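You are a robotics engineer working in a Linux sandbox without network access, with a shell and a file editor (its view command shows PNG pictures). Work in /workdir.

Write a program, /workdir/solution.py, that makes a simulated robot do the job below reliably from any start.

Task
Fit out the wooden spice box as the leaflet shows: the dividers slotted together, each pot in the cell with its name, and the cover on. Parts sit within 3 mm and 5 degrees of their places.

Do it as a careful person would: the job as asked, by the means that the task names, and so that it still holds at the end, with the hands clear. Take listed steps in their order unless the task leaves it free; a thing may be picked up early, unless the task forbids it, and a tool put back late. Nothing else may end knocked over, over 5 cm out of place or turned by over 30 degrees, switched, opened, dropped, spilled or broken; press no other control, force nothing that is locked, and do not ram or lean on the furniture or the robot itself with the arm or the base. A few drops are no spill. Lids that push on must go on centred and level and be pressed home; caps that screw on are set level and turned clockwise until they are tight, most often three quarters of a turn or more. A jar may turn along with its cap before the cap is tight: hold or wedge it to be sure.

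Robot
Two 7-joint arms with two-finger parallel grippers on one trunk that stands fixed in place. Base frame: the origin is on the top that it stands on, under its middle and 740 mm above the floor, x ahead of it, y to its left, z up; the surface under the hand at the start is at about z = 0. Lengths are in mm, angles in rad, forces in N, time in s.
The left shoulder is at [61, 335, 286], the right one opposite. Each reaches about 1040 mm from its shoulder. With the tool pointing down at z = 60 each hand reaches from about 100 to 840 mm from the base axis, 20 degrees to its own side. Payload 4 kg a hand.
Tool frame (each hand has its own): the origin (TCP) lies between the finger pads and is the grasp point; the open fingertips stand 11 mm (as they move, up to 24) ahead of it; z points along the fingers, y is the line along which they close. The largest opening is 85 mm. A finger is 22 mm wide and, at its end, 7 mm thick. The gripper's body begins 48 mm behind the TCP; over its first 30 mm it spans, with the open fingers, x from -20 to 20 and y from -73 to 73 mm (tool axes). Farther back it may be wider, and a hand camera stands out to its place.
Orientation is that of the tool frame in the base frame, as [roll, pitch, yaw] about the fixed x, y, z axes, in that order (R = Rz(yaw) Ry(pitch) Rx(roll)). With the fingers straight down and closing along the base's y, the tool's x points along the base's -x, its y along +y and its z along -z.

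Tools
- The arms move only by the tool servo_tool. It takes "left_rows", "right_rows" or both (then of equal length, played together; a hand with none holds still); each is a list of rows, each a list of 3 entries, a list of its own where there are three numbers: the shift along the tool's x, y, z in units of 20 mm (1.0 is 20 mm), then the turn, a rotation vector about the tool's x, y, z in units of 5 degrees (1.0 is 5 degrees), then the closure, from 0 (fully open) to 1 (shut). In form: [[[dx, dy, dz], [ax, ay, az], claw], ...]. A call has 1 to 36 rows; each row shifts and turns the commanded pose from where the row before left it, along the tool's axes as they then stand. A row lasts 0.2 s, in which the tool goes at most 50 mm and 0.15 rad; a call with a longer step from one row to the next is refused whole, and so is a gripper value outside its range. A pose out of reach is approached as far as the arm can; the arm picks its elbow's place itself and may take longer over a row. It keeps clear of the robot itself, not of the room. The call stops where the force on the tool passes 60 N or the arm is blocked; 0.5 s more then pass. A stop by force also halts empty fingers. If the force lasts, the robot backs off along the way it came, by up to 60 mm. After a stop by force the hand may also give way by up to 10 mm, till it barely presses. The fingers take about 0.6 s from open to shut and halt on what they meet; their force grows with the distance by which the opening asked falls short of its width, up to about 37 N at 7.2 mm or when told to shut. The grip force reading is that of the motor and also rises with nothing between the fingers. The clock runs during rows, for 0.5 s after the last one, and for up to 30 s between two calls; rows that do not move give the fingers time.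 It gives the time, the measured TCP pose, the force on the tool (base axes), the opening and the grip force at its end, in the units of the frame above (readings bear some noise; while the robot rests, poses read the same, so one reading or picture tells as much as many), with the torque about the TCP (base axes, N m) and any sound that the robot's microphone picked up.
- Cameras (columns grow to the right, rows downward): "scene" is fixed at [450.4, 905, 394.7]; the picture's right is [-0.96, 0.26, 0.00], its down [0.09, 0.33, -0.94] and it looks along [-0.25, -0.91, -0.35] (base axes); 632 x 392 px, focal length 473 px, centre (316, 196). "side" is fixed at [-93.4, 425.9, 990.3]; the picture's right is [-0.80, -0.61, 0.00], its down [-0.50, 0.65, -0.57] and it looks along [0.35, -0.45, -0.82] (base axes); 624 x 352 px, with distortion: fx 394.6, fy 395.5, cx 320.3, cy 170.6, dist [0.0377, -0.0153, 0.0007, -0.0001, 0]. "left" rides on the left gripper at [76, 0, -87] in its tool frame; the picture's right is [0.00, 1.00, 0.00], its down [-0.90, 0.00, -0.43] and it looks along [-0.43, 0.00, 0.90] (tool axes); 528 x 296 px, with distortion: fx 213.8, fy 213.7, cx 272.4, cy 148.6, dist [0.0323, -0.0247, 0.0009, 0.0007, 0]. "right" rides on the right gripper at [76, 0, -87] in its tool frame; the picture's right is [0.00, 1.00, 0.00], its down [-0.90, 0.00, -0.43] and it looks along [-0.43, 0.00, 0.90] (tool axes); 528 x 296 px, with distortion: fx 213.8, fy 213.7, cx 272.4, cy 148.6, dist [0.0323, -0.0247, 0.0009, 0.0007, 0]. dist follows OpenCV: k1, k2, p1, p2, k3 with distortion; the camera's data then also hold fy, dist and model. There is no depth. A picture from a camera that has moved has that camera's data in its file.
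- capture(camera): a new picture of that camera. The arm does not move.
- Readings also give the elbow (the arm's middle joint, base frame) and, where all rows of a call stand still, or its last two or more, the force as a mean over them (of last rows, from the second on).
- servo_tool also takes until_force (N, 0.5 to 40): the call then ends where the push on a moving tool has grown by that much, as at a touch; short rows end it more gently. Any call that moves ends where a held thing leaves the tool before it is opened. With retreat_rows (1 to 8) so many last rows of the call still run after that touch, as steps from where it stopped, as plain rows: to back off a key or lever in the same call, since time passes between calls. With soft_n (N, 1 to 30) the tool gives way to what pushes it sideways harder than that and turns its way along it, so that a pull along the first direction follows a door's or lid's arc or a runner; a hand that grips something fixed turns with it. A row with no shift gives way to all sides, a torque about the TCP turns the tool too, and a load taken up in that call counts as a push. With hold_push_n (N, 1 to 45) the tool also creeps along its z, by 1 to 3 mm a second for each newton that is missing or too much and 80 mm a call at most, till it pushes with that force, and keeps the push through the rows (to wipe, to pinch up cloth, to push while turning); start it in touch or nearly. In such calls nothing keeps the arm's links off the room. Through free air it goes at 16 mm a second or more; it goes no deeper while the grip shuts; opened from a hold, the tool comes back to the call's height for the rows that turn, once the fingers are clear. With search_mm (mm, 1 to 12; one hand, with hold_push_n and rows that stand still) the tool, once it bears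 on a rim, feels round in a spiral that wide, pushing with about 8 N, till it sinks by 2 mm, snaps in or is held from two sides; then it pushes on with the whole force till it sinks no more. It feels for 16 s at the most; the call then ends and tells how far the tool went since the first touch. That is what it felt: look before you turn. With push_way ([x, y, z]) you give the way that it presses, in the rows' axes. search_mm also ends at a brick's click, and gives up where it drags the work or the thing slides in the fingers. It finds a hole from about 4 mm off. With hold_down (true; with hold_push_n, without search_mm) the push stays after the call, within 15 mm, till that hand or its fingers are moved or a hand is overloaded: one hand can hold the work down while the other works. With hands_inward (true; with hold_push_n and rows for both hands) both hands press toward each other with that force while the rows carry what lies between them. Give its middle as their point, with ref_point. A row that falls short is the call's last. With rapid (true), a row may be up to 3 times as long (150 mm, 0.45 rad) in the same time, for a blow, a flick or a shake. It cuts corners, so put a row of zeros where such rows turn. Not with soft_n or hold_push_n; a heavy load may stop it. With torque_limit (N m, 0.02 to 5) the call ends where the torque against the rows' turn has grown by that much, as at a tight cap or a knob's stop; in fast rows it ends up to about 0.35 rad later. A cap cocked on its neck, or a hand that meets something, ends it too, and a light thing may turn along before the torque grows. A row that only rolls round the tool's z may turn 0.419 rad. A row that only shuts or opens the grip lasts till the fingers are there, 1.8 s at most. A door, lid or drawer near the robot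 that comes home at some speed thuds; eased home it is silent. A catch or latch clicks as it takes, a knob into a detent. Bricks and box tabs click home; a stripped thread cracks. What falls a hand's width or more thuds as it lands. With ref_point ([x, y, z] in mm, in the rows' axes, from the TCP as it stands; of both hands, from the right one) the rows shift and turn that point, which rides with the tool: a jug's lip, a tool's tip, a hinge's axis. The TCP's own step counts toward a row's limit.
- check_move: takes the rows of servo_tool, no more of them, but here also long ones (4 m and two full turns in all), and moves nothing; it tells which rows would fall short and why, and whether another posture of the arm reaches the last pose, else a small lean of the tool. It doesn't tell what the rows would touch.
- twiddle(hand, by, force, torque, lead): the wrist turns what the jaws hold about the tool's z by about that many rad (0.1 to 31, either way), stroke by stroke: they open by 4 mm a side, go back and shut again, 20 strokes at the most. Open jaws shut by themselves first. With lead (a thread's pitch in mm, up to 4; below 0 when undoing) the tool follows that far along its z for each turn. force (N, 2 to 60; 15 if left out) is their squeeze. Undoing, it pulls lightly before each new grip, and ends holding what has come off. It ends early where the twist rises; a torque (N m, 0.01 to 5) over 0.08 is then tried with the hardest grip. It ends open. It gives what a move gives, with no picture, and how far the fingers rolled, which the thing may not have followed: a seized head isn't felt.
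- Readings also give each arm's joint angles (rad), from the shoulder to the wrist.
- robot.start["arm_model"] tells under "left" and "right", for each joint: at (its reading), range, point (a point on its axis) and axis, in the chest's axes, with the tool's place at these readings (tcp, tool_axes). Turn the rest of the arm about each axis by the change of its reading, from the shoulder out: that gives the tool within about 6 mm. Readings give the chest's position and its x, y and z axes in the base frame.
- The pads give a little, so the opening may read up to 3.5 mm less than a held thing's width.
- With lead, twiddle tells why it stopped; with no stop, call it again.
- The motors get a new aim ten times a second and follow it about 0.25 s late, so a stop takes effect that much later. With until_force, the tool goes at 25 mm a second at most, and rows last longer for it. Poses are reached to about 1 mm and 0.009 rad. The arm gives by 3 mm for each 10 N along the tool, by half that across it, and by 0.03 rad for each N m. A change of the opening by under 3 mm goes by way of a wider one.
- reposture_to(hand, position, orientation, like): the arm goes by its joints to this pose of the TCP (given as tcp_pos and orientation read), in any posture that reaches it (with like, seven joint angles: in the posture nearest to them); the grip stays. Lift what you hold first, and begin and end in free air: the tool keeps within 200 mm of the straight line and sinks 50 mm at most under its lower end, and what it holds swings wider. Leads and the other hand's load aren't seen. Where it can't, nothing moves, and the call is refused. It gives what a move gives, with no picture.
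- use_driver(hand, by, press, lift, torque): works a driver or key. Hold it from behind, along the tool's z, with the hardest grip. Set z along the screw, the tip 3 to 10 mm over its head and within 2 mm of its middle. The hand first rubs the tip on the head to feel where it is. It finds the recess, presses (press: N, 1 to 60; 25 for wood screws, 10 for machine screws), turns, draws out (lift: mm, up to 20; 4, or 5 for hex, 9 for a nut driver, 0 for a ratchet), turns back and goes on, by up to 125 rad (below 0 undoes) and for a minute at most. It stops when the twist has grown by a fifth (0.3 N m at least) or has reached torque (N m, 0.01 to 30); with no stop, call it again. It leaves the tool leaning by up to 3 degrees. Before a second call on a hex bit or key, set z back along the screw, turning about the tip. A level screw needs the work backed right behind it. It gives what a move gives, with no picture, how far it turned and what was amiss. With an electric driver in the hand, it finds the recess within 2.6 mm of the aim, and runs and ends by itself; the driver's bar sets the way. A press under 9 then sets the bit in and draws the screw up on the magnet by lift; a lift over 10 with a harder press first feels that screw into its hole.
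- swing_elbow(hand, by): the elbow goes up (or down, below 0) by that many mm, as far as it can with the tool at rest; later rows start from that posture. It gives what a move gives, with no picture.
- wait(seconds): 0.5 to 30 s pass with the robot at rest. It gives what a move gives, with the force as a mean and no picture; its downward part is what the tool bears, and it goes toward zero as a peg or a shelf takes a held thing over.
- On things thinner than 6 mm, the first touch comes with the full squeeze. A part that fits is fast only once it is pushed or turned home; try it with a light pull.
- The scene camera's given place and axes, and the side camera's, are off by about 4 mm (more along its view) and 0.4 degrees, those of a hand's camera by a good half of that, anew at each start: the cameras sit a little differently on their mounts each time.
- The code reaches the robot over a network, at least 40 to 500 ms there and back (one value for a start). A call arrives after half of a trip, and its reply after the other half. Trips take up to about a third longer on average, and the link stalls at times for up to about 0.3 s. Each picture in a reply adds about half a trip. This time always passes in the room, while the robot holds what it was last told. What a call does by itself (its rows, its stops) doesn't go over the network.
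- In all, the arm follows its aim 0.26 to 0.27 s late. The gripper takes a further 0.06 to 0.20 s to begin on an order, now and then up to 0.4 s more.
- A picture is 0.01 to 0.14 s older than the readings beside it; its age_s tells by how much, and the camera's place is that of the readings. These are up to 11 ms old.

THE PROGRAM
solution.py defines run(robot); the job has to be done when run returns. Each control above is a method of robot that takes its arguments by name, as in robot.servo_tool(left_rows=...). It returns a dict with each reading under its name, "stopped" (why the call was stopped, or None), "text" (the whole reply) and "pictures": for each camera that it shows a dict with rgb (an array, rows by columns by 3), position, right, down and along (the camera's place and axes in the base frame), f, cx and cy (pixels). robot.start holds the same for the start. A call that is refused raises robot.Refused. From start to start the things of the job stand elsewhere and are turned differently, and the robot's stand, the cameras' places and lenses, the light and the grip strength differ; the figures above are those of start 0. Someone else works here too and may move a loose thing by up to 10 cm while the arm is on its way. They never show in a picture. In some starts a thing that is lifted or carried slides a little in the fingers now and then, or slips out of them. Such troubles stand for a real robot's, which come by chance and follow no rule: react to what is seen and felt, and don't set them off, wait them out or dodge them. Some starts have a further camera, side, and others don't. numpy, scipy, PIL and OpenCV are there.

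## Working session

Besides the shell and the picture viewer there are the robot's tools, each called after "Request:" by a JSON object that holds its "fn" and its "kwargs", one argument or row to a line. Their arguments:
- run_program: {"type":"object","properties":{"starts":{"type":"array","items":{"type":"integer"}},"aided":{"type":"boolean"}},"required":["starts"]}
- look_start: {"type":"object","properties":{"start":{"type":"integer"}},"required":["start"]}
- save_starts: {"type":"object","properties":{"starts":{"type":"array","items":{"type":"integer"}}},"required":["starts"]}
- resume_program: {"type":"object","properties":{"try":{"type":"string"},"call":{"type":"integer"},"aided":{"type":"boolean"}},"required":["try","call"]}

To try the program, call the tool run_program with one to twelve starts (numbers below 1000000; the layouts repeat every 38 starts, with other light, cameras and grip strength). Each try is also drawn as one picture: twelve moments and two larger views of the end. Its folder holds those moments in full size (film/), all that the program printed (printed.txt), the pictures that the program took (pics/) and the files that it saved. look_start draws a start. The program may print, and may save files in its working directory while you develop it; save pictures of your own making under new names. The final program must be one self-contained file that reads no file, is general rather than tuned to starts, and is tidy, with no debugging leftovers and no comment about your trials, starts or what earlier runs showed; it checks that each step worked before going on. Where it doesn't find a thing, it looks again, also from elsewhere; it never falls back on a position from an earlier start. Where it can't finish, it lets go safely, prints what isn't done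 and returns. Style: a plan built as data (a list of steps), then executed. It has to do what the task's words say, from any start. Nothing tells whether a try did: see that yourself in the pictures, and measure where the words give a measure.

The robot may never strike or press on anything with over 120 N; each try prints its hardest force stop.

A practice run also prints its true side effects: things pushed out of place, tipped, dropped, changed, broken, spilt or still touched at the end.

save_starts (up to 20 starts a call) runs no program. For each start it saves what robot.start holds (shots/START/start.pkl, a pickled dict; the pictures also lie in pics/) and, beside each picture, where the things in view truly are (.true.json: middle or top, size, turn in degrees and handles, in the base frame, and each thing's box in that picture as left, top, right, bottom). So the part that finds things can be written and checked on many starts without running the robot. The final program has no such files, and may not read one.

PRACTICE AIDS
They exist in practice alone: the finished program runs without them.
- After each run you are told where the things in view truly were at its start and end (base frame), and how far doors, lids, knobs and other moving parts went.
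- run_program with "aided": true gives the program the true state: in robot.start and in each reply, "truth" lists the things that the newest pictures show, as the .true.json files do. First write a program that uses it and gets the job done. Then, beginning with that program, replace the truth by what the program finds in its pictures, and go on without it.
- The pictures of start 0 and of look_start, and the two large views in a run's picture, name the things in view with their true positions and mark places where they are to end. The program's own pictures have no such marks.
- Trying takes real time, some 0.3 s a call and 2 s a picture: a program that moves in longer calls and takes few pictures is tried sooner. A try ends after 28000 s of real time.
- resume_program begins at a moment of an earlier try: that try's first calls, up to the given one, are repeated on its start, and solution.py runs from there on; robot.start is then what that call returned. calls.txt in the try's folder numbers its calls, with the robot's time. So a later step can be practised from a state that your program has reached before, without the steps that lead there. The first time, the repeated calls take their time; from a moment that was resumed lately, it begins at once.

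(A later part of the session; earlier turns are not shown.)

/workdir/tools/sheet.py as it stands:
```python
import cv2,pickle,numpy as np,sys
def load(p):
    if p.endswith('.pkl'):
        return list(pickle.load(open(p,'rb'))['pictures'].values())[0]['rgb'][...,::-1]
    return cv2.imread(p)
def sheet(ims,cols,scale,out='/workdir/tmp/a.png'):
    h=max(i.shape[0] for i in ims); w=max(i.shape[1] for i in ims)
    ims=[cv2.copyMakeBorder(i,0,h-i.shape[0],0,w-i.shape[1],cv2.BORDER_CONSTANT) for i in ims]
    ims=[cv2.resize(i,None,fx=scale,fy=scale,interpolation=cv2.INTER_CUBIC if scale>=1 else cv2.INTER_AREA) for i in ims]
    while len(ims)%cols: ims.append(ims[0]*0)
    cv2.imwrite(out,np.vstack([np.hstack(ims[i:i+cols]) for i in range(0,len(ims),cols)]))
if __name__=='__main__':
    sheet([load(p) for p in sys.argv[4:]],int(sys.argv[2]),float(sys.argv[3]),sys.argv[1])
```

```bash
cd /workdir && cat src/c_sight.py
```

```text
# ---------------------------------------------------------------------------------------------
# Pictures
# ---------------------------------------------------------------------------------------------
def fingertip(gap):
    """How far the fingertips stand ahead of the TCP at this opening."""
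    return float(np.interp(gap, [0, 25, 50, 70, 85], [23.8, 22.8, 19.8, 15.5, 11.0]))


def tones(rgb):
    """Warmth, greenness and brightness of colours, on a log scale."""
    red, green, blue = np.moveaxis(np.log(rgb + 12.0), -1, 0)
    return np.stack([red - blue, green - (red + blue) / 2, np.log((rgb.mean(-1) + 12.0) / 140)], -1)


# Against a grey table: least and most warmth, the greenness at each, its spread, least and most brightness.
PALETTE = {"table": (-0.06, 0.05, 0.0, 0.0, 0.025, -0.8, 0.3),
           "board": (0.06, 0.16, -0.005, -0.01, 0.022, -1.6, -0.4),
           "walnut": (0.4, 0.85, -0.06, -0.065, 0.035, -1.4, -0.2),
           "beech": (0.45, 0.85, 0.02, 0.025, 0.028, -1.2, 0.25),
           "paper": (0.2, 0.35, -0.005, 0.005, 0.025, -0.25, 0.8),
           "brass": (0.6, 1.4, 0.13, 0.29, 0.06, -0.9, 0.4),
           "turmeric": (1.1, 2.8, 0.2, 0.85, 0.12, -0.6, 0.2),
           "chilli": (0.5, 1.9, -0.2, -0.47, 0.08, -0.9, -0.1),
           "cardamom": (0.3, 0.8, 0.13, 0.36, 0.05, -0.9, 0.1),
           "salt": (0.15, 0.26, -0.02, -0.025, 0.02, -0.4, 0.8),
           "mustard": (0.25, 0.45, -0.045, -0.06, 0.03, -1.7, -0.5),
           "cumin": (0.5, 1.05, 0.02, 0.12, 0.035, -0.9, -0.2)}
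TONE_RANGES = np.array([PALETTE[name] for name in MATERIALS], np.float32)


def likeness(tone, material):
    """From 0 to 1, how well tones suit a material, given by name or by numbers."""
    number = MATERIALS.index(material) if isinstance(material, str) else material
    cold, warm, green_cold, green_warm, spread, dark, light = np.moveaxis(TONE_RANGES[number], -1, 0)
    warmth, green, bright = np.moveaxis(tone, -1, 0)
    nearest = np.clip(warmth, cold, warm)
    off = (((warmth - nearest) / (0.025 + 0.15 * np.abs(nearest))) ** 2
           + ((green - green_cold - (green_warm - green_cold) * (nearest - cold) / (warm - cold)) / spread) ** 2
           + ((bright - np.clip(bright, dark, light)) / 0.15) ** 2)
    return np.exp(-off / 2)


def background(tone):
    return np.maximum(likeness(tone, "table"), likeness(tone, "board"))


class Eye:
    """What is learnt about one hand's camera: how it really sits, and its colour cast."""

    def __init__(self):
        self.correction = np.eye(4)
        self.mounts, self.casts = [], []

    @property
    def mount(self):
        """The camera's nominal place on the tool, with the noise of the readings averaged out."""
        return self.mounts[0] @ twist(np.mean([untwist(inverse(self.mounts[0]) @ m) for m in self.mounts], 0))


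class View:
    def __init__(self, picture, eye, tool, gap):
        self.eye = eye
        axes = np.array([picture["right"], picture["down"], picture["along"]]).T
        self.given = shift(*picture["position"])
        self.given[:3, :3] = Rotation.from_matrix(axes).as_matrix()
        eye.mounts.append(inverse(tool) @ self.given)
        self.focal = np.array([picture["f"], picture.get("fy", picture["f"])])
        self.centre = np.array([picture["cx"], picture["cy"]])
        self.lens = picture.get("dist", [0.0] * 5)
        self.free = self.beside_fingers(picture["rgb"].shape[:2], gap)
        self.rgb = self.balanced(picture["rgb"].astype(np.float32))

    @property
    def camera(self):
        return self.given @ self.eye.correction

    @property
    def origin(self):
        return self.camera[:3, 3]

    @property
    def tool(self):
        """The tool's pose, finer than the arm reads it."""
        return self.given @ inverse(self.eye.mount)

    def beside_fingers(self, size, gap):
        free, tip = np.ones(size, np.uint8), fingertip(gap)
        for side in (-1, 1):
            for outline in ([(12, -1, 1), (12, 8, 1), (12, -1, -38), (12, 16, -38)],
                            [(14, 0, -36), (14, 20, -34), (20, -8, -55), (20, 42, -50), (20, 42, -75), (20, -8, -75)]):
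                corners = [(s * x, side * (gap / 2 + out), tip + z) for x, out, z in outline for s in (-1, 1)]
                pixels = self.project(carry(self.tool, corners), limit=1.7)[0]
                cv2.fillConvexPoly(free, cv2.convexHull(pixels.round().astype(np.int32)), 0)
        return cv2.erode(free, np.ones((5, 5), np.uint8), borderValue=0)

    def balanced(self, rgb):
        """The picture scaled so that the table, which is the bluest large area, is mid grey."""
        smooth = cv2.blur(rgb, (5, 5))[self.free > 0]
        smooth = smooth[(smooth.min(-1) > 0.6 * np.median(smooth)) & (smooth.max(-1) < 252)]
        warmth = np.log(smooth[:, 0] / smooth[:, 2])
        self.eye.casts.append(np.percentile(warmth, 5))
        bluest = max(np.median(self.eye.casts), np.percentile(warmth, 0.5))
        return rgb * (128 / np.median(smooth[warmth < bluest + 0.04], axis=0)).astype(np.float32)

    def project(self, points, limit=1.6):
        """Pixels of points in the base frame, and their depths."""
        local = carry(inverse(self.camera), points)
        x, y = np.moveaxis(local[..., :2] / np.maximum(local[..., 2:], 1.0), -1, 0)
        k1, k2, p1, p2, k3 = self.lens
        r2 = np.minimum(x * x + y * y, limit ** 2)
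        scale = 1 + r2 * (k1 + r2 * (k2 + r2 * k3))
        bent = np.stack([x * scale + 2 * p1 * x * y + p2 * (r2 + 2 * x * x),
                         y * scale + p1 * (r2 + 2 * y * y) + 2 * p2 * x * y], -1)
        return bent * self.focal + self.centre, local[..., 2]

    def sample(self, image, points):
        """An image's values at points in the base frame, and whether each point is in the picture."""
        pixels, depth = self.project(points)
        pixels = np.where(depth[..., None] > 20, pixels, -9).astype(np.float32)
        rows = pixels.reshape(-1, pixels.shape[-2], 2)
        values = cv2.remap(image, rows, None, cv2.INTER_LINEAR, borderMode=cv2.BORDER_REPLICATE)
        seen = cv2.remap(self.free, rows, None, cv2.INTER_NEAREST) > 0
        return values.reshape(depth.shape + image.shape[2:]), seen.reshape(depth.shape)


# ---------------------------------------------------------------------------------------------
# Fitting a shape's edges to pictures
# ---------------------------------------------------------------------------------------------
ON_TABLE = np.array([30, 30, 0.02, 1e-4, 1e-4, 0.3])         # how far each of the six ways may give
ANYHOW = np.array([30, 30, 30, 0.3, 0.3, 0.3])
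MOUNT_ERROR = np.array([2.5, 2.5, 4.0, 0.005, 0.005, 0.005])


def find_edges(view, thing, others, reach):
    """Look across each visible edge of a thing, by up to reach pixels, for the edge in the picture.

    Gives the edges' points, the directions across them in pixels per mm, the misses in pixels,
    and weights, which are zero where no fitting edge shows.
    """
    eye = view.origin
    points, tangents = thing.shape.edges(carry(inverse(thing.pose), eye))
    points, tangents = carry(thing.pose, points), tangents @ thing.pose[:3, :3].T
    seen = view.sample(view.free, points)[1]
    points, across = points[seen], unit(np.cross(tangents[seen], points[seen] - eye))
    if not seen.any():
        return points, across, np.zeros(0), np.zeros(0)
    pixels = view.project(points)[0]
    along = unit(view.project(points + 0.1 * tangents[seen])[0] - pixels)
    moved = view.project(points + 0.1 * across)[0] - pixels
    scale = 10 * np.abs(along[:, 0] * moved[:, 1] - along[:, 1] * moved[:, 0]) + 1e-6
    pixel = across / scale[:, None]
    rays = points + np.array([-2, -0.05, 0.05, 2])[:, None, None] * pixel - eye
    depth, material, upward, owner = (a.reshape(4, -1) for a in cast([thing, *others], eye, rays.reshape(-1, 3)))
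    face = material * 2 + (upward > 0.7)
    front = depth[1:3].min(0)
    keep = ((np.abs(front - 1) * np.linalg.norm(rays[1], axis=-1) < 2.5) & (face[1] != face[2])
            & (face[0] == face[1]) & (face[2] == face[3]) & (owner[1:3] == 0).any(0))
    if not keep.any():
        return points[keep], across[keep], np.zeros(0), np.zeros(0)
    points, pixel, material, upward = points[keep], pixel[keep], material[1:3, keep], upward[1:3, keep]
    steps = np.arange(-reach - 3, reach + 3.1, 0.5)
    rgb, seen = view.sample(view.rgb, points[:, None] + steps[:, None] * pixel[:, None])
    slope = 2 * gaussian_filter1d(rgb, 1.4, axis=1, order=1)
    strength = np.linalg.norm(slope, axis=-1)
    tone = tones(rgb)
    like = likeness(tone[None], material[..., None])
    like = np.where(material[..., None] == 0, 1 - like[::-1], like)
    suits = (0.2 + np.roll(like[0], 4, 1)) * (0.2 + np.roll(like[1], -4, 1)) / 1.44
    shaded = (material[0] == material[1])[:, None]
    suits *= np.where(shaded, 0.5 * (slope.sum(-1) * (upward[1] - upward[0])[:, None] > 0), 1)
    peak = (strength >= np.roll(strength, 1, 1)) & (strength >= np.roll(strength, -1, 1)) & (np.abs(steps) <= reach)
    worth = suits * strength / (strength + 15) * (peak & seen & np.roll(seen, 4, 1) & np.roll(seen, -4, 1))
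    best = (worth * np.exp(-0.5 * (steps / reach) ** 2)).argmax(1).clip(1, len(steps) - 2)
    each = np.arange(len(best))
    before, top, after = (strength[each, best + k] for k in (-1, 0, 1))
    miss = steps[best] + 0.25 * ((after - before) / (2 * top - before - after + 1e-6)).clip(-1, 1)
    return points, (across * scale[:, None])[keep], miss, worth[each, best] * (top > 3)


def fit(thing, views, others=(), freedom=ON_TABLE, reaches=(6, 4, 2.5, 2), calibrate=None):
    """Move a thing till its edges lie on those in the views; with calibrate, correct that eye too.

    Gives the share of the thing's visible edges that were found in place.
    """
    start, found = thing.pose, 0.0
    for reach in reaches:
        slopes, misses, weights = [], [], []
        for view in views:
            points, across, miss, weight = find_edges(view, thing, others, reach)
            slope = [np.c_[across @ pose[:3, :3], np.cross(points - pose[:3, 3], across) @ pose[:3, :3]]
                     for pose in (thing.pose, view.camera)]
            slopes.append(np.c_[slope[0], -slope[1] * (view.eye is calibrate)])
            misses.append(miss)
            weights.append(weight)
        slope, miss, weight = np.vstack(slopes), np.concatenate(misses), np.concatenate(weights)
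        if len(miss) < 12:
            return 0.0
        drift = np.r_[untwist(inverse(start) @ thing.pose), untwist(calibrate.correction if calibrate else np.eye(4))]
        stiffness, step = 1 / np.r_[freedom, MOUNT_ERROR] ** 2, np.zeros(12)
        for width in reach * np.array([0.8, 0.5, 0.35, 0.25, 0.25]):
            trust = weight / (1 + ((miss - slope @ step) / width) ** 2) ** 2
            step = np.linalg.solve((slope.T * trust) @ slope + np.diag(stiffness),
                                   (slope.T * trust) @ miss - stiffness * drift)
        thing.pose = thing.pose @ twist(step[:6])
        if calibrate:
            calibrate.correction = calibrate.correction @ twist(step[6:])
        found = np.mean((np.abs(miss - slope @ step) < 1) & (weight > 0.06))
    return found
```

```bash
cd /workdir && cat src/d_arm.py
```

```text
# ---------------------------------------------------------------------------------------------
# Room to move: solids measured against a hand made of balls
# ---------------------------------------------------------------------------------------------
def block(pose, low, high):
    """The distance function of a cuboid."""
    into = inverse(pose @ shift(*np.add(low, high) / 2))
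    half = np.subtract(high, low) / 2

    def distance(points):
        over = np.abs(carry(into, points)) - half
        return np.linalg.norm(np.maximum(over, 0), axis=-1) + np.minimum(over.max(-1), 0)
    return distance


def cylinder(pose, radius, height):
    into = inverse(pose @ shift(z=height / 2))

    def distance(points):
        local = carry(into, points)
        over = np.stack([np.hypot(local[..., 0], local[..., 1]) - radius,
                         np.abs(local[..., 2]) - height / 2], -1)
        return np.linalg.norm(np.maximum(over, 0), axis=-1) + np.minimum(over.max(-1), 0)
    return distance


def capsule(start, end, radius):
    start, along = np.array(start, float), np.subtract(end, start)

    def distance(points):
        share = np.clip((points - start) @ along / (along @ along), 0, 1)
        return np.linalg.norm(points - start - share[..., None] * along, axis=-1) - radius
    return distance


def wall(normal, offset):
    return lambda points: offset - points @ np.array(normal, float)



def hand_balls(gap):
    """Fingers, links, body, camera and wrist as rows of x, y, z, radius, margins included."""
    tip = fingertip(gap)
    balls = [(x, side * (gap / 2 + r), tip - back, r)
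             for side in (-1, 1) for x in (-7.5, 0, 7.5)
             for back, r in ((4, 4), (10, 4.5), (17, 5.5), (25, 7), (34, 9))]
    balls += [(0, side * (gap / 2 + out), z, 24)
              for side in (-1, 1) for out, z in ((10, -42), (14, -60), (0, -75))]
    balls += [(0, 0, -70, 26), (0, 0, -105, 48), (0, 0, -145, 58), (0, 0, -200, 56),
              (0, 0, -255, 56), (0, 0, -310, 64)]
    balls += [(84, 0, -100, 34), (55, 0, -125, 34), (-45, 0, -130, 32),
              (55, -25, -175, 34), (55, 25, -175, 34)]
    return np.array(balls, float)


# ---------------------------------------------------------------------------------------------
# An arm
# ---------------------------------------------------------------------------------------------
OPEN = 85.0
ROW_MM, ROW_RAD, MAX_ROWS = 45.0, 0.14, 34
GRID_MM, GRID_RAD = 1.0, 0.5 * DEG              # the finest steps that the arm takes
CAMERA_AT = np.array([76.0, 0.0, -87.0])


class Arm:
    def __init__(self, robot, side):
        self.robot, self.side = robot, side
        self.reading = robot.start
        self.opening = OPEN
        self.load = np.zeros((0, 4))            # balls round what is held, in the tool frame
        self.eye = Eye()
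        model = robot.start["arm_model"][side]
        points = np.vstack([model["point"], model["tcp"]]) + robot.start["chest position"]
        self.shoulder = np.r_[points[0, :2], points[1, 2]]
        links = np.diff(points[[1, 3, 5, 7]], axis=0)
        self.upper, self.fore, self.hand = np.linalg.norm(links, axis=1)
        self.signs = np.ones(7)
        self.signs[::2] = np.sign((np.array(model["axis"])[::2] * np.vstack([[0, 0, 1], links])).sum(1))

    # -- readings --
    @property
    def pose(self):
        pose = shift(*self.reading[self.side + "_tcp_pos"])
        pose[:3, :3] = Rotation.from_euler("xyz", self.reading[self.side + "_orientation"]).as_matrix()
        return pose

    @property
    def gap(self):
        return self.reading[self.side + "_finger_gap"]

    @property
    def force(self):
        return np.array(self.reading[self.side + "_ft_force"])

    @property
    def torque(self):
        return np.array(self.reading[self.side + "_wrist_torque"])

    def solids(self):
        """This arm as something that the other one has to keep away from."""
        pose, elbow = self.pose, self.reading[self.side + "_elbow"]
        return [capsule(self.shoulder, elbow, 65), capsule(elbow, self.wrist(pose), 65),
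                capsule(self.wrist(pose), carry(pose, [0, 0, -40]), 80),
                capsule(carry(pose, CAMERA_AT), carry(pose, [0, 0, -150]), 45)]

    # -- kinematics, with the elbow up --
    def wrist(self, pose):
        return pose[..., :3, 3] - self.hand * pose[..., :3, 2]

    def bearing(self, point):
        return np.arctan2(point[1] - self.shoulder[1], point[0] - self.shoulder[0])

    def roll(self, pose):
        """The tool's turn about the vertical, counted from the middle of the wrist's range."""
        return wrap(yaw_and_swing(pose)[0] - self.bearing(self.wrist(pose)) - np.pi)

    def bend(self, wrist):
        """Shoulder and elbow angles that bring the wrist to these points."""
        out = wrist - self.shoulder
        span = np.linalg.norm(out, axis=-1)
        elbow = np.arccos(np.clip((span ** 2 - self.upper ** 2 - self.fore ** 2)
                                  / (2 * self.upper * self.fore), -1, 1))
        lift = np.arccos(out[..., 2] / span) - np.arctan2(self.fore * np.sin(elbow),
                                                          self.upper + self.fore * np.cos(elbow))
        return lift, elbow

    def elbow(self, wrist):
        lift = self.bend(wrist)[0][..., None]
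        outward = unit((wrist - self.shoulder) * [1, 1, 0])
        return self.shoulder + self.upper * (np.sin(lift) * outward + np.cos(lift) * [0, 0, 1])

    def joints(self, pose):
        wrist = self.wrist(pose)
        lift, elbow = self.bend(wrist)
        rest = (turn(y=-lift - elbow) @ turn(z=-self.bearing(wrist)) @ pose @ turn(z=np.pi))[:3, :3]
        way = 1.0 if rest[0, 2] >= 0 else -1.0
        fifth = np.arctan2(way * rest[1, 2], way * rest[0, 2])
        sixth = way * np.arccos(np.clip(rest[2, 2], -1, 1))
        seventh = np.arctan2(way * rest[2, 1], -way * rest[2, 0])
        return self.signs * [self.bearing(wrist), lift, 0, elbow, fifth, sixth, seventh]

    def reaches(self, poses):
        """Which of these poses leave the elbow and the wrist short of their ends."""
        wrist = self.wrist(poses)
        elbow = self.bend(wrist)[1]
        folded = (unit(wrist - self.elbow(wrist)) * poses[..., :3, 2]).sum(-1)
        return (elbow > 0.35) & (elbow < 2.46) & (folded > np.cos(1.95))

    def room(self, poses, solids, gap=None, load=None):
        """The least clearance from the solids of the hand, its load and the forearm at each pose."""
        balls = np.vstack([hand_balls(self.gap if gap is None else gap),
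                           self.load if load is None else load])
        centres = np.einsum("nij,kj->nki", poses[:, :3, :3], balls[:, :3]) + poses[:, None, :3, 3]
        wrist = self.wrist(poses)
        forearm = [wrist + share * (self.elbow(wrist) - wrist) for share in (0.3, 0.65, 1.0)]
        centres = np.concatenate([centres, np.stack(forearm, 1)], 1)
        radii = np.r_[balls[:, 3], 60, 60, 70]
        return np.min([(solid(centres) - radii).min(1) for solid in solids], axis=0)

    # -- paths --
    def sweep(self, start, end, round_base):
        """Poses from start to end, straight or round the arm's base, turning the way the wrist can."""
        ends = []
        for pose in (start, end):
            bearing = self.bearing(self.wrist(pose))
            wrist = self.wrist(pose)
            place = ([bearing, np.hypot(*(wrist - self.shoulder)[:2]), pose[2, 3]] if round_base
                     else pose[:3, 3])
            ends.append(np.r_[place, bearing + np.pi + self.roll(pose), yaw_and_swing(pose)[1]])
        poses = []
        for state in np.linspace(*ends, 25):
            pose = flat(*state[:4]) @ DOWN @ turn(*state[4:])
            if round_base:
                pose[:2, 3] = (self.shoulder[:2] + self.hand * pose[:2, 2]
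                               + state[1] * np.array([np.cos(state[0]), np.sin(state[0])]))
            poses.append(pose)
        return poses

    def route(self, start, end, solids):
        """The lowest clear path between two poses, or None."""
        ends = self.room(np.array([start, end]), solids)
        for height in (0, 110, 140, 180, 240, 300, 380):
            if 0 < height <= min(start[2, 3], end[2, 3]):
                continue
            rise, fall = max(height - start[2, 3], 0), max(height - end[2, 3], 0)
            for round_base in (False, True):
                poses = np.array([shift(z=z) @ start for z in np.linspace(0, rise, 8)]
                                 + self.sweep(shift(z=rise) @ start, shift(z=fall) @ end, round_base)
                                 + [shift(z=z) @ end for z in np.linspace(fall, 0, 8)])
                away = np.linalg.norm(poses[:, None, :3, 3] - [start[:3, 3], end[:3, 3]], axis=-1)
                needed = np.minimum(12, (ends - 1 + 0.15 * np.maximum(away - 40, 0)).min(1))
                if (self.room(poses, solids) >= needed).all() and self.reaches(poses[away.min(1) > 25]).all():
                    return poses
        return None

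    # -- moves --
    def rows(self, steps):
        claw = float(np.clip(1 - self.opening / OPEN, 0, 1))
        return [[(step[:3] / 20).tolist(), (step[3:] / (5 * DEG)).tolist(), claw] for step in steps]

    def send(self, steps, **options):
        """Play steps given in the tool's axes; return why the call was stopped, if it was."""
        self.reading = self.robot.servo_tool(**{self.side + "_rows": self.rows(steps)}, **options)
        return self.reading["stopped"]

    @staticmethod
    def paced(poses, speed):
        """Steps along the poses that keep within a row's limits and start and end gently."""
        parts = np.array([untwist(inverse(a) @ b) for a, b in zip(poses, poses[1:])])
        effort = np.r_[0, np.cumsum(1e-9 + np.maximum(np.linalg.norm(parts[:, :3], axis=1) / ROW_MM,
                                                      np.linalg.norm(parts[:, 3:], axis=1) / ROW_RAD))]
        count = int(np.ceil(effort[-1] / speed)) + 1
        pace = np.minimum(np.minimum(np.arange(count), np.arange(count)[::-1]) + 1, 2)
        marks = [poses[0]]
        for at in np.cumsum(pace) / pace.sum() * effort[-1]:
            k = min(np.searchsorted(effort, at) - 1, len(parts) - 1)
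            marks.append(poses[k] @ twist(parts[k] * (at - effort[k]) / (effort[k + 1] - effort[k])))
        return [untwist(inverse(a) @ b) for a, b in zip(marks, marks[1:])]

    def follow(self, poses, speed=1.0):
        steps = self.paced(poses, speed) + [np.zeros(6)]
        for first in range(0, len(steps), MAX_ROWS):
            stopped = self.send(steps[first:first + MAX_ROWS])
            if stopped:
                raise Trouble(f"the {self.side} arm was stopped: {stopped}")

    def at(self, pose, mm=8.0, angle=2.5 * DEG):
        error = untwist(inverse(pose) @ self.pose)
        return np.linalg.norm(error[:3]) < mm and np.linalg.norm(error[3:]) < angle

    def go(self, pose, solids):
        """Travel through free air to a pose."""
        for _ in range(3):
            poses = self.route(self.pose, pose, solids)
            if poses is None:
                raise Trouble(f"the {self.side} arm has no clear way")
            self.follow(poses, 0.8 if len(self.load) else 1.0)
            if self.at(pose):
                return
        raise Trouble(f"the {self.side} arm fell short")

    def slide(self, pose, speed=0.6):
        """Go straight to a nearby pose."""
        self.follow([self.pose, pose], speed)

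    def straighten(self, pose):
        """Go by the joints to a pose in free air, with the elbow up and the wrist unwound."""
        self.reading = self.robot.reposture_to(
            hand=self.side, position=pose[:3, 3].tolist(), like=self.joints(pose).tolist(),
            orientation=Rotation.from_matrix(pose[:3, :3]).as_euler("xyz").tolist())

    def set_opening(self, opening):
        self.opening = opening
        self.send([np.zeros(6)])

    def look(self):
        return View(self.robot.capture(camera=self.side)["pictures"][self.side], self.eye, self.pose, self.gap)
```

```bash
cd /workdir && cat src/dev_collect.py src/dev_ins.py; cat tools/lib.py tools/dl.py; ls tools runs
```

```text
class Eye: pass
class View:
    def __init__(s,*a): pass
def run(robot):
    import json,time
    T={}
    def upd(r):
        tr=r.get('truth') or []
        if isinstance(tr,dict): tr=tr.get('things',[])
        for t in tr: T[(t['name'],tuple(t['centre']))]=t
    upd(robot.start)
    L,R=Arm(robot,'left'),Arm(robot,'right'); log=[]
    def snap(a,tag):
        r=robot.capture(camera=a.side); upd(r)
        log.append(dict(tag=tag,side=a.side,pose=a.pose,gap=a.gap,pic=r['pictures'][a.side],q=a.reading[a.side+'_joint angles']))
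        print(tag,a.side,a.reading[a.side+'_joint angles'],np.round(a.joints(a.pose),2),a.reading['clock'])
    floor=[wall([0,0,-1],0)]
    for a,p in((R,(350,-524,430)),(L,(300,100,430))):
        s=a.pose; up=shift(z=380-s[2,3])@s; up[0,3]=min(up[0,3],400)
        a.follow([s,shift(z=330-min(330,s[2,3]))@s,up])
        goal=pointing_down(p,90*DEG)
        if np.abs(np.array(a.reading[a.side+'_joint angles'])-a.joints(a.pose))[:6].max()>0.7: a.straighten(goal); print('straightened',a.side)
        else: a.go(goal,floor)
        snap(a,'survey')
    L.go(pointing_down((300,170,440),90*DEG,-20*DEG),floor); snap(L,'survey')
    parkL=pointing_down((440,-45,700),135*DEG,60*DEG); parkR=pointing_down((350,-524,430),90*DEG)
    L.go(parkL,floor); print('park',L.reading['left_joint angles'],L.reading['left_elbow'])
    R.go(pointing_down((350,-224,430),90*DEG),floor); snap(R,'survey')
    def P(t): return flat(t['centre'][0],t['centre'][1],t['foot_top_z'][0],t['yaw']*DEG)
    def get(n): return [t for t in T.values() if n in t['name']]
    def solids(a):
        o=floor+(L if a is R else R).solids()+[cylinder(shift(60,s*330),55,300) for s in(-1,1)]+[cylinder(shift(),70,100),capsule([0,0,80],[-200,0,900],45)]
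        for t in T.values():
            h=np.array(t['size'])/2
            if 'leaflet' in t['name']:
                F=P(t)@shift(y=-96.5); o+=[block(F@turn(x=-30*DEG),[-210,0,0],[210,200,306]),wall(F[:3,1],F[:3,1]@F[:3,3]+215)]
            else: o.append(block(P(t),[-h[0],-h[1],0],[h[0],h[1],t['foot_top_z'][1]-t['foot_top_z'][0]]))
        return o
    def view(target,h,tag,yaws=None,arms=None):
        best=None
        for a in arms:
            S=solids(a); c=[]
            for lean in (0,-20,20,-40,40):
                for y in (np.arange(0,360,30)*DEG if yaws is None else yaws):
                    p=pointing_down(target,y,lean*DEG)@shift(-76+0.16*h,0,87-h)
                    if abs(a.roll(p))<2.6: c.append((abs(lean)/10+abs(a.roll(p)-a.roll(a.pose))*.5,p))
            c.sort(key=lambda z:z[0]); ps=np.array([p for _,p in c]); ok=a.reaches(ps)&(a.room(ps,S)>5)
            for (cost,p),k in zip(c,ok):
                if k and (best is None or cost<best[0]-1): best=(cost,a,p); break
        if best is None: print('NO VIEW',tag); return
        _,a,p=best
        o,pk=(L,parkL) if a is R else (R,parkR)
        try:
            if not o.at(pk): o.go(pk,solids(o))
            a.go(p,solids(a)); snap(a,tag); return a
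        except Trouble as e: print('TROUBLE',tag,e,a.reading[a.side+'_joint angles'],np.round(a.joints(p),2))
    b=get('wooden spice box')[0]; by=b['yaw']*DEG
    for y in (90,270): view([*b['centre'][:2],20],215,'box',[by+y*DEG+d for d in(0,-.5,.5)],[R])
    for t in get(' pot'):
        a=view(t['centre'],200,t['name'],None,[R])
        if a: view(t['centre'],200,t['name'],[yaw_and_swing(a.pose)[0]+d for d in (1.5,-1.5)],[R])
    c=get('cover')[0]; d=get('long')[0]
    for y in (90,0): view([*c['centre'][:2],45],230,'cover',[(c['yaw']+y+k)*DEG for k in (0,180)],[L,R])
    for y in (90,0): view(d['centre'],200,'dividers',[(d['yaw']+y+k)*DEG for k in (0,180)],[L,R])
    import pickle; pickle.dump(dict(log=log,truth=list(T.values())),open('data.pkl','wb'))
def run(robot):
    import pickle,time
    np.set_printoptions(precision=2,suppress=True,linewidth=200)
    tr=robot.start['truth']; tr=tr.get('things',[]) if isinstance(tr,dict) else tr
    T={}
    for t in tr: T.setdefault(t['name'],[]).append(t)
    def P(t): return flat(t['centre'][0],t['centre'][1],t['foot_top_z'][0],t['yaw']*DEG)
    L,R=Arm(robot,'left'),Arm(robot,'right'); log=[]; floor=[wall([0,0,-1],0)]; A=L
    def look(tag):
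        r=robot.capture(camera='left'); pic=r['pictures']['left']
        log.append(dict(tag=tag,side='left',pose=A.pose,gap=A.gap,pic=pic)); pickle.dump(dict(log=log,truth=tr),open('ins.pkl','wb'))
        return View(pic,A.eye,A.pose,A.gap)
    R.follow([R.pose,shift(z=380-R.pose[2,3])@R.pose]); R.straighten(pointing_down((350,-524,430),90*DEG))
    box=Thing('box',P(T['wooden spice box'][0])); by=yaw_of(box.pose)
    def best(poses): return min(poses,key=lambda p:abs(A.roll(p)))
    vs=[]
    for y,h,off in((90,190,.2),(90,190,.7),(180,200,.3),(0,200,.3)):
        p=pointing_down(box.pose[:3,3],by+y*DEG)@shift(-76+off*h,0,87-h)
        if y==90 and abs(A.roll(p))>1.6: p=pointing_down(box.pose[:3,3],by+270*DEG)@shift(-76+off*h,0,87-h)
        if abs(A.roll(p))>2.7: continue
        A.go(p,floor); vs.append(look('cal'))
    q=fit(box,vs,calibrate=A.eye,reaches=(8,6,4,2.5,2)); c=untwist(A.eye.correction); print('cal',q,c[:3],c[3:]/DEG)
    def nudge(d,dyaw=0):
        Rm=A.pose[:3,:3]; A.send([np.r_[Rm.T@np.array(d,float),Rm.T@np.array([0,0,dyaw])],np.zeros(6)])
    def sixs(P): u=untwist(P); return np.r_[u[:3],u[3:]/DEG]
    for kind,t,goal in(('long',T['long divider'][0],box.pose@shift(z=FLOOR_Z+DIVIDER_HEIGHT)),('short',T['short divider'][0],box.pose@flat(32,0,FLOOR_Z+DIVIDER_HEIGHT,np.pi/2))):
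        d=Thing(kind,P(t)@shift(z=25.6)); off={'long':14,'short':16}[kind]
        def hold(pose): return pose@DOWN@shift(-off if kind=='long' else off,0,16-23.7)
        d.pose=min([d.pose,d.pose@turn(z=np.pi)],key=lambda p:abs(A.roll(hold(p))))
        A.opening=24; A.go(shift(z=150)@A.pose if A.pose[2,3]<100 else A.pose,floor); A.go(shift(z=70)@hold(d.pose),floor); v=look('div')
        print('div',fit(d,[v]),sixs(d.pose))
        A.slide(shift(z=25)@hold(d.pose)); v=look('div'); print('div',fit(d,[v],reaches=(3,2)),sixs(d.pose))
        A.slide(hold(d.pose),.3); v=look('grasp'); print('div',fit(d,[v],reaches=(3,2)),sixs(d.pose),'hold err',sixs(inverse(hold(d.pose))@v.tool))
        grip0=inverse(v.tool)@d.pose
        A.set_opening(0); print('gap',A.gap,A.force,A.reading['left_grasp_force'])
        A.slide(shift(z=70)@A.pose,.5); v=look('held'); h=Thing(kind,v.tool@grip0)
        FREE=np.array([5,1.5,.3,.005,.002,.02])
        print('held',fit(h,[v],freedom=FREE,reaches=(4,2.5,2)),sixs(inverse(v.tool)@h.pose@DOWN),sixs(grip0@DOWN)); grip=inverse(v.tool)@h.pose
        goal=min([goal,goal@turn(z=np.pi)],key=lambda p:abs(A.roll(p@inverse(grip)))); rel=inverse(box.pose)@goal
        A.go(shift(z=90)@goal@inverse(grip),floor); A.slide(shift(z=33)@goal@inverse(grip),.4)
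        others=[Thing('long',box.pose@shift(z=FLOOR_Z+DIVIDER_HEIGHT))] if kind=='short' else []
        def measure(tag):
            v=look(tag); h.pose=v.tool@grip; qh=fit(h,[v],[box]+others,freedom=FREE,reaches=(3,2)); qb=fit(box,[v],[h]+others,reaches=(3,2))
            print('   ',tag,'q %.2f %.2f'%(qh,qb),'grip',sixs(inverse(v.tool)@h.pose@DOWN),'box',sixs(box.pose)[[0,1,5]],'err',sixs(inverse(box.pose@rel)@h.pose))
            return v
        def align(extra=np.eye(4)):
            for k in range(4):
                v=measure('hover'); want=shift(z=32.5)@box.pose@rel@extra@inverse(h.pose)@v.tool
                dr=np.round(untwist(want@inverse(v.tool))[3:]/GRID_RAD)*GRID_RAD
                turned=shift(*v.tool[:3,3])@turn(*dr)@shift(*-v.tool[:3,3])@h.pose
                dp=np.round(carry(box.pose@rel@extra,[0,0,-26])+[0,0,32.5]-carry(turned,[0,0,-26]))
                if not dp[:2].any() and not dr.any() or k==3: return
                Rm=A.pose[:3,:3]; A.send([np.r_[Rm.T@dp,Rm.T@dr],np.zeros(6)])
        for dx,dy,dyaw in((0,0,0),(0,.7,0),(0,-1.2,0),(.8,0,0),(-1.3,0,0),(0,0,.6),(0,0,0)):
            align(flat(dx,dy,0,dyaw*DEG)); z0=A.pose[2,3]; b0=carry(h.pose,[0,0,-25.6])[2]
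            A.send([np.zeros(6)]*3); f0,t0=A.force,A.torque
            st=A.send([np.array([0,0,1.,0,0,0])]*34,until_force=3); b=b0+A.pose[2,3]-z0
            A.send([np.array([0,0,1.,0,0,0])]+[np.zeros(6)]*3); Rg=(box.pose@rel)[:3,:3]
            print('TRY',kind,dx,dy,dyaw,'bottom %.1f'%b,bool(st),'then %.1f'%(b0+A.pose[2,3]-z0),'F',(A.force-f0)@Rg,'T',(A.torque-t0)@Rg)
            if (dx,dy,dyaw)==(0,0,0) and log[-1].get('x') or len([l for l in log if l['tag']=='end'+kind])==6: break
            look('end'+kind); A.send([np.array([0,0,(A.pose[2,3]-z0)/6,0,0,0])]*6+[np.zeros(6)])
        A.set_opening(20); A.slide(shift(z=100)@A.pose); look('done')
import sys; sys.path.insert(0,'/workdir/tools')
from dl import *
import glob as _g
for _f in sorted(_g.glob('/workdir/src/[a-z]_*.py')): exec(compile(open(_f).read(),_f,'exec'))
np.set_printoptions(precision=2,suppress=True,linewidth=200)
def views(s):
    d=data(s); E={'left':Eye(),'right':Eye()}; out=[]
    for l in d['log']:
        v=View(l['pic'],E[l['side']],l['pose'],l['gap']); v.tag=l['tag']; v.side=l['side']; v.raw=l['pic']['rgb']; out.append(v)
    return out,d['truth']
def tpose(t): return flat(t['centre'][0],t['centre'][1],t['foot_top_z'][0],t['yaw']*DEG)
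def show(v,k=1.0): return np.clip(v.rgb[...,::-1]*k,0,255).astype(np.uint8)
def pixel_rays(v,step=1):
    h,w=v.free.shape; uv=grid(np.arange(0,h,step),np.arange(0,w,step))[:,::-1].astype(np.float64)
    K=np.array([[v.focal[0],0,v.centre[0]],[0,v.focal[1],v.centre[1]],[0,0,1]])
    xy=cv2.undistortPoints(uv[:,None],K,np.array(v.lens,float))[:,0]
    return np.c_[xy,np.ones(len(xy))]@v.camera[:3,:3].T
KIND={'wooden spice box':'box','glazed cover':'cover','long divider':'long','short divider':'short',**{n+' pot':n for n in CELLS}}
def true_things(T):
    out=[]
    for t in T:
        if t['name'] in KIND:
            k=KIND[t['name']]; P=tpose(t)
            if k in('long','short'): P=P@shift(z=26)
            if k=='cover': P[2,3]=t['centre'][2]-29.5
            th=Thing(k,P); th.t=t; out.append(th)
    return out
def overlay(v,things,others=(),k=3,reach=2.5,crop=True,pad=12):
    im=cv2.resize(show(v,1.2),None,fx=k,fy=k,interpolation=cv2.INTER_CUBIC); allp=[]
    for th in things:
        P,A,m,w=find_edges(v,th,[o for o in list(others)+list(things) if o is not th],reach)
        if not len(P): continue
        uv=(v.project(P)[0]+.5)*k-.5; q=(v.project(P+m[:,None]*A/(A*A).sum(1)[:,None])[0]+.5)*k-.5; allp.append(uv)
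        for a,b,ww,mm in zip(uv,q,w,m):
            c=(255,0,0) if ww<=.06 else (0,255,0) if abs(mm)<1 else (0,0,255)
            cv2.circle(im,tuple((a*16).astype(int)),14,c,-1,cv2.LINE_AA,4)
            if ww>.06: cv2.line(im,tuple((a*16).astype(int)),tuple((b*16).astype(int)),c,1,cv2.LINE_AA,4)
    if crop and allp:
        a=np.vstack(allp); lo=np.maximum(a.min(0)-pad*k,0).astype(int); hi=(a.max(0)+pad*k).astype(int); im=im[lo[1]:hi[1],lo[0]:hi[0]]
    return im
def pv(P): return np.r_[P[:3,3],yaw_of(P)/DEG,tilt_of(P)/DEG]
def calibrated(s):
    vs,T=views(s); th=true_things(T); box=[t for t in th if t.kind=='box'][0]
    bv=[v for v in vs if v.tag=='box']; e=bv[0].eye
    fit(box,bv,calibrate=e,reaches=(8,6,4,2.5)); fit(box,bv+[v for v in vs if v.side=='right' and v.tag!='box'],[t for t in th if t is not box],calibrate=e,reaches=(3,2,2))
    return vs,T,th,box
def cached(s):
    vs,T=views(s); vs[0].eye.correction=pickle.load(open('/workdir/tmp/cal.pkl','rb'))[s]; return vs,T,true_things(T)
def xviews(pat,eye):
    out=[]
    for f in sorted(glob.glob(pat)):
        d=pickle.load(open(f,'rb')); side,p=list(d['pictures'].items())[0]
        C=np.eye(4); C[:3,:3]=Rotation.from_matrix(np.array([p['right'],p['down'],p['along']]).T).as_matrix(); C[:3,3]=p['position']
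        M=shift(75.7,.2,-87.1)@turn(y=-25.45*DEG)@turn(z=90*DEG)
        v=View(p,eye,C@inverse(M),85); v.raw=p['rgb']; out.append(v)
    return out
def regress(pairs,minn=25):
    """pairs: (thing, view, others). Offsets of straight edges grouped by symmetry."""
    R={}
    for t,v,oth in pairs:
        P,A,m,w=find_edges(v,t,oth,3)
        if not len(P): continue
        L=carry(inverse(t.pose),P); Al=A@t.pose[:3,:3]; eye=carry(inverse(t.pose),v.origin)
        for l,a,mm,ww in zip(L,Al,m,w):
            if ww<.08: continue
            ax=np.argmin(abs(a))
            if abs(a[ax])>1e-6: continue
            o=[k for k in range(3) if k!=ax]; sg=np.array([np.sign(l[0]) or 1,np.sign(l[1]) or 1,1])
            key=('xyz'[ax],)+tuple(float(x) for x in np.round((l*sg)[o],1))
            R.setdefault(key,[]).append(np.r_[(a*sg)[o],mm])
    for k in sorted(R):
        a=np.array(R[k]); x=np.zeros(2)
        if len(a)<minn: continue
        for _ in range(10):
            w=1/(1+((a[:,2]-a[:,:2]@x)/.7)**2); x=np.linalg.solve((a[:,:2].T*w)@a[:,:2]+np.eye(2)*1,(a[:,:2].T*w)@a[:,2])
        print(k,len(a),x,'mad %.2f -> %.2f'%(np.median(abs(a[:,2])),np.median(abs(a[:,2]-a[:,:2]@x))))
import pickle,glob,numpy as np,cv2,sys
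sys.path.insert(0,'/workdir/tools')
from sheet import sheet
def data(s):
    return pickle.load(open(sorted(glob.glob(f'/workdir/runs/*_start{s}/data.pkl'))[-1],'rb'))
STARTS=[1,3,4,6,8,12,13,19,27,30]
runs:
003_start2
004_start0
005_start2
006_start2
007_start2
008_start13
008_start4
009_start1
009_start12
009_start19
009_start27
009_start3
009_start30
009_start6
009_start8
010_start2
010_start7

tools:
c1.py
c2.py
dl.py
f1.py
f2.py
f3.py
f4.py
f5.py
f6.py
kin0.py
lib.py
m1.py
m2.py
m3.py
m4.py
m5.py
sheet.py
tab.py
tab.txt
tab2.py
truth.py
v0.py
xlib.py
```

```bash
cd /workdir && cat tools/truth.py tools/tab2.py tools/sheet.py; python3 tools/tab2.py | cut -c1-260 | head -90
```

```text
import json,glob,pickle,sys
def truth(s):
    th={}
    for c in ['scene','side','left','right']:
        try: d=json.load(open(f'/workdir/shots/{s}/pics/000_{c}.true.json'))
        except Exception as e: continue
        for t in d['things']:
            th[(t['name'],tuple(t['centre']))]=t
    return list(th.values())
import sys; sys.path.insert(0,'tools')
from truth import *
for s in range(38):
    T=truth(s); st=pickle.load(open(f'shots/{s}/start.pkl','rb'))
    def g(n):
        r=[t for t in T if t['name']==n]
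        if not r: return '-'
        t=r[0]; return f"{t['centre'][0]:.0f},{t['centre'][1]:.0f}@{t['yaw']:.0f}"+(f"/t{t['tilt']}" if t['tilt'] else '')
    pots=[t for t in T if 'pot' in t['name']]
    print(s,len(st['pictures']),'box',g('wooden spice box'),'long',g('long divider'),'cov',g('glazed cover'),'leaf',g('spice box leaflet'),'jb',g('jar board'),'| pots',len(pots),' '.join(f"{t['centre'][0]:.0f},{t['centre'][1]:.0f}"+(f"/T{t['tilt']}" if t['tilt'] else '') for t in pots))
print({t['name'] for s in range(38) for t in truth(s)})
print({(t['name'],tuple(t['size'])) for s in range(38) for t in truth(s)})
print({k for s in range(38) for t in truth(s) for k in t})
import cv2,pickle,numpy as np,sys
def load(p):
    if p.endswith('.pkl'):
        return list(pickle.load(open(p,'rb'))['pictures'].values())[0]['rgb'][...,::-1]
    return cv2.imread(p)
def sheet(ims,cols,scale,out='/workdir/tmp/a.png'):
    h=max(i.shape[0] for i in ims); w=max(i.shape[1] for i in ims)
    ims=[cv2.copyMakeBorder(i,0,h-i.shape[0],0,w-i.shape[1],cv2.BORDER_CONSTANT) for i in ims]
    ims=[cv2.resize(i,None,fx=scale,fy=scale,interpolation=cv2.INTER_CUBIC if scale>=1 else cv2.INTER_AREA) for i in ims]
    while len(ims)%cols: ims.append(ims[0]*0)
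    cv2.imwrite(out,np.vstack([np.hstack(ims[i:i+cols]) for i in range(0,len(ims),cols)]))
if __name__=='__main__':
    sheet([load(p) for p in sys.argv[4:]],int(sys.argv[2]),float(sys.argv[3]),sys.argv[1])
0 4 box 356,-93@177 long 383,364@-95 cov 239,137@98/t5 leaf 592,-8@-88 jb 365,-350@-90 | pots 6 498,-460 362,-517 329,-241 493,-296 227,-357 215,-269
1 4 box 307,-130@-142 long 415,350@-90 cov 261,149@-32/t3 leaf 651,-120@-89 jb 415,-400@-90 | pots 6 548,-483 255,-313 268,-392 364,-549/T17 286,-521 479,-320
2 4 box 335,-130@-90 long 421,348@-89 cov 263,116@-162/t3 leaf 638,-19@-89 jb 415,-400@-90 | pots 6 490,-409 373,-552 478,-328 281,-334 509,-549 372,-344
3 4 box 300,-86@178 long 315,350@-90 cov 184,121@11/t4 leaf 533,-57@-92 jb 315,-400@-90 | pots 6 457,-423 172,-232 286,-324 242,-454 263,-580 359,-210
4 4 box 442,-300@141 long 187,117@-45 cov 302,-130@42/t6 leaf 627,-19@-44 jb 718,-407@-44 | pots 6 794,-560 600,-489/T90 627,-246/T90 877,-493 537,-480 573,-186
5 4 box 335,-130@-90 long 415,346@-88 cov 273,91@179/t4 leaf 632,-21@-87 jb 419,-405@-91 | pots 6 430,-512 273,-355 480,-414 452,-85 352,-495 479,-318
6 4 box 331,-131@-86 long 415,350@-90 cov 244,145@-27/t3 leaf 646,-73@-89 jb 415,-400@-90 | pots 6 303,-301 369,-545/T20 484,-219/T90 268,-436 480,-551/T16 472,-117
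7 4 box 386,-131@153 long 415,350@-90 cov 285,98@0/t5 leaf 645,-53@-90 jb 415,-400@-90 | pots 6 468,-306 558,-342 289,-346 371,-515 496,-570 418,-382
8 4 box 399,-279@-45 long 122,114@-47 cov 251,-76@147 leaf 546,1@-43 jb - | pots 6 524,-244 706,-488 722,-295 448,-463 696,-632 678,-385
9 4 box 296,-119@-180 long 370,360@-94 cov 298,149@-89 leaf 583,-46@-92 jb 365,-350@-90 | pots 6 325,-241 501,-409 512,-332 412,-286 329,-517 212,-370
10 4 box 326,-93@-18 long 365,400@-90 cov 212,191@102/t4 leaf 577,-3@-91 jb 365,-350@-90 | pots 6 230,-313 222,-399 496,-316 402,-262 375,-516 494,-392
11 4 box 373,-121@-7 long 415,342@-93 cov 305,108@70/t5 leaf 645,-67@-89 jb 431,-394@-90 | pots 6 407,-580 286,-385 501,-504 281,-489 470,-428 237,-296
12 4 box 328,-131@75 long 415,350@-90 cov 315,124@-173/t5 leaf 636,-41@-89 jb 415,-400@-90 | pots 6 294,-341 501,-560 476,-97 521,-356/T19 556,-469/T90 365,-578
13 4 box 185,-80@-90 long 271,395@-89 cov 100,153@-173/t3 leaf 492,-25@-88 jb 265,-350@-90 | pots 6 208,-241 404,-313 340,-141 196,-526/T90 378,-437 120,-419
14 4 box 312,-123@-172 long 378,398@-92 cov 223,166@7/t4 leaf 587,-45@-90 jb 365,-350@-90 | pots 6 386,-397 482,-393 293,-469 250,-338 427,-498/T18 204,9
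15 4 box 367,-138@19 long 401,338@-87 cov 365,121@91 leaf 616,-44@-91 jb 415,-400@-90 | pots 6 254,-308 522,-395/T19 277,-386 280,-491 402,-380 553,-474
16 4 box 335,-130@-90 long 417,344@-91 cov 245,140@-128/t3 leaf 637,-7@-92 jb 415,-400@-90 | pots 6 392,-440 307,-520/T18 251,-300 433,-569 479,-237 332,-311
17 4 box 245,-134@49 long 415,350@-90 cov 253,131@-164/t3 leaf 635,-80@-90 jb 415,-400@-90 | pots 6 535,-345 308,-365/T19 282,-466 409,-572 438,-285 494,-198
18 4 box 335,-130@-90 long 410,339@-92 cov 346,119@166 leaf 630,-29@-84 jb 418,-395@-88 | pots 6 489,-369 475,-502 385,-574 242,-329 271,-421 315,-325/T25
19 4 box 185,20@-90 long 273,488@-93 cov 411,446@-94/t5 leaf 487,59@-89 jb 265,-250@-90 | pots 6 269,-404/T13 250,-298 189,-420 331,-56 223,-134 112,-235
20 4 box 358,-337@-106 long 117,107@-46 cov 279,-61@-46 leaf 548,3@-43 jb 644,-454@-59 | pots 6 556,-255 738,-572 440,-139 518,-190 656,-627 727,-471
21 4 box 292,-115@178 long 372,386@-91 cov 346,195@5 leaf 580,19@-87 jb 365,-350@-90 | pots 6 284,-502 425,-458 492,-355 334,-393 445,-277 237,-305
22 4 box 335,-130@-90 long 423,339@-92 cov 294,111@77/t5 leaf 642,-75@-93 jb - | pots 6 457,-177 415,-516 356,-408 539,-359 543,-504 301,-482
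23 4 box 268,-141@-33 long 409,351@-92 cov 253,156@149/t4 leaf 633,-27@-85 jb 415,-400@-90 | pots 6 466,-114 304,-533 552,-514 304,-443/T16 400,-563 296,-361
24 4 box 331,-86@1 long 371,385@-89 cov 246,155@-2/t4 leaf 586,-18@-90 jb 353,-368@-88 | pots 6 438,-417 306,-477 491,-315 294,-386 439,-517/T15 212,-289
25 4 box 339,-138@-94 long 417,341@-89 cov 262,171@103/t4 leaf 631,-127@-90 jb - | pots 6 270,-464 492,-477 362,-488 292,-346 484,-208 512,-570/T19
26 4 box 362,-139@-178 long 422,348@-93 cov 234,155@-18/t3 leaf 625,-11@-91 jb 415,-400@-90 | pots 6 440,-388 527,-517 549,-350 354,-320 248,-303 276,-479
27 4 box 231,-140@-87 long 323,352@-92 cov 214,119@-90/t7 leaf 536,-82@-93 jb 315,-400@-90 | pots 6 444,-352 179,-454/T90 257,-563 361,-388 348,-309 183,-342
28 4 box 349,-120@168 long 411,348@-95 cov 209,122@173/t3 leaf 627,-28@-92 jb 413,-406@-91 | pots 6 443,-366 343,-514 544,-381 252,-303 424,-522 306,-410/T19
29 4 box 335,-130@-90 long 410,339@-89 cov 330,147@-178/t7 leaf 636,-87@-86 jb 415,-400@-90 | pots 6 351,-492 467,-235 459,-104 341,-574 260,-415 261,-297
30 4 box 491,-221@140 long 117,117@-45 cov 207,-100@57/t6 leaf 580,-34@-45 jb 644,-426@-44 | pots 6 755,-443 713,-569/T18 552,-500 423,-331 647,-486 313,-233
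31 4 box 339,-141@-90 long 432,342@-91 cov 256,192@177/t3 leaf 650,-72@-90 jb 415,-400@-90 | pots 6 527,-363/T16 420,-371 488,-148 297,-372 498,-468 476,-579
32 4 box 235,-129@-87 long 289,352@-87 cov 186,110@-1/t5 leaf 541,-33@-89 jb 315,-400@-90 | pots 6 322,-566 322,-410 451,-359 370,-176 197,-540 158,-287
33 4 box 394,-287@-58 long 123,121@-43 cov 265,-52@140 leaf 565,-17@-47 jb - | pots 6 695,-541 517,-487 579,-274/T17 587,-557 831,-451 718,-380
34 4 box 280,-128@39 long 428,353@-88 cov 275,103@178/t4 leaf 642,-79@-89 jb 415,-400@-90 | pots 6 473,-262/T31 446,-198 345,-422 350,-498 543,-496 288,-334
35 4 box 241,-87@66 long 372,402@-92 cov 232,183@73/t5 leaf 594,-24@-91 jb 365,-350@-90 | pots 6 407,-350 449,-200 408,-435 510,-322 249,-299 404,-31
36 4 box 372,-108@3 long 405,353@-88 cov 251,147@-66/t4 leaf 628,-62@-90 jb 415,-400@-90 | pots 6 550,-379 432,-399 375,-277 559,-467 276,-469 352,-576
37 4 box 433,-274@133 long 116,119@-43 cov 262,-61@138 leaf 582,-15@-45 jb 647,-414@-45 | pots 6 680,-286/T13 795,-376 696,-537 624,-488 601,-325 497,-438
{'chilli pot', 'long divider', 'divider board', 'turmeric pot', 'jar board', 'glazed cover', 'short divider', 'salt pot', 'cumin pot', 'spice box leaflet', 'cardamom pot', 'mustard pot', 'wooden spice box'}
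{('mustard pot', (50.0, 50.0, 48.0)), ('long divider', (187.0, 4.0, 26.0)), ('chilli pot', (50.0, 50.0, 48.0)), ('glazed cover', (208.0, 144.0, 59.0)), ('cardamom pot', (50.0, 50.0, 48.0)), ('wooden spice box', (208.0, 144.0, 38.0)), ('divider board', (450.0, 
{'centre', 'box', 'foot_top_z', 'tilt', 'name', 'size', 'yaw'}
```

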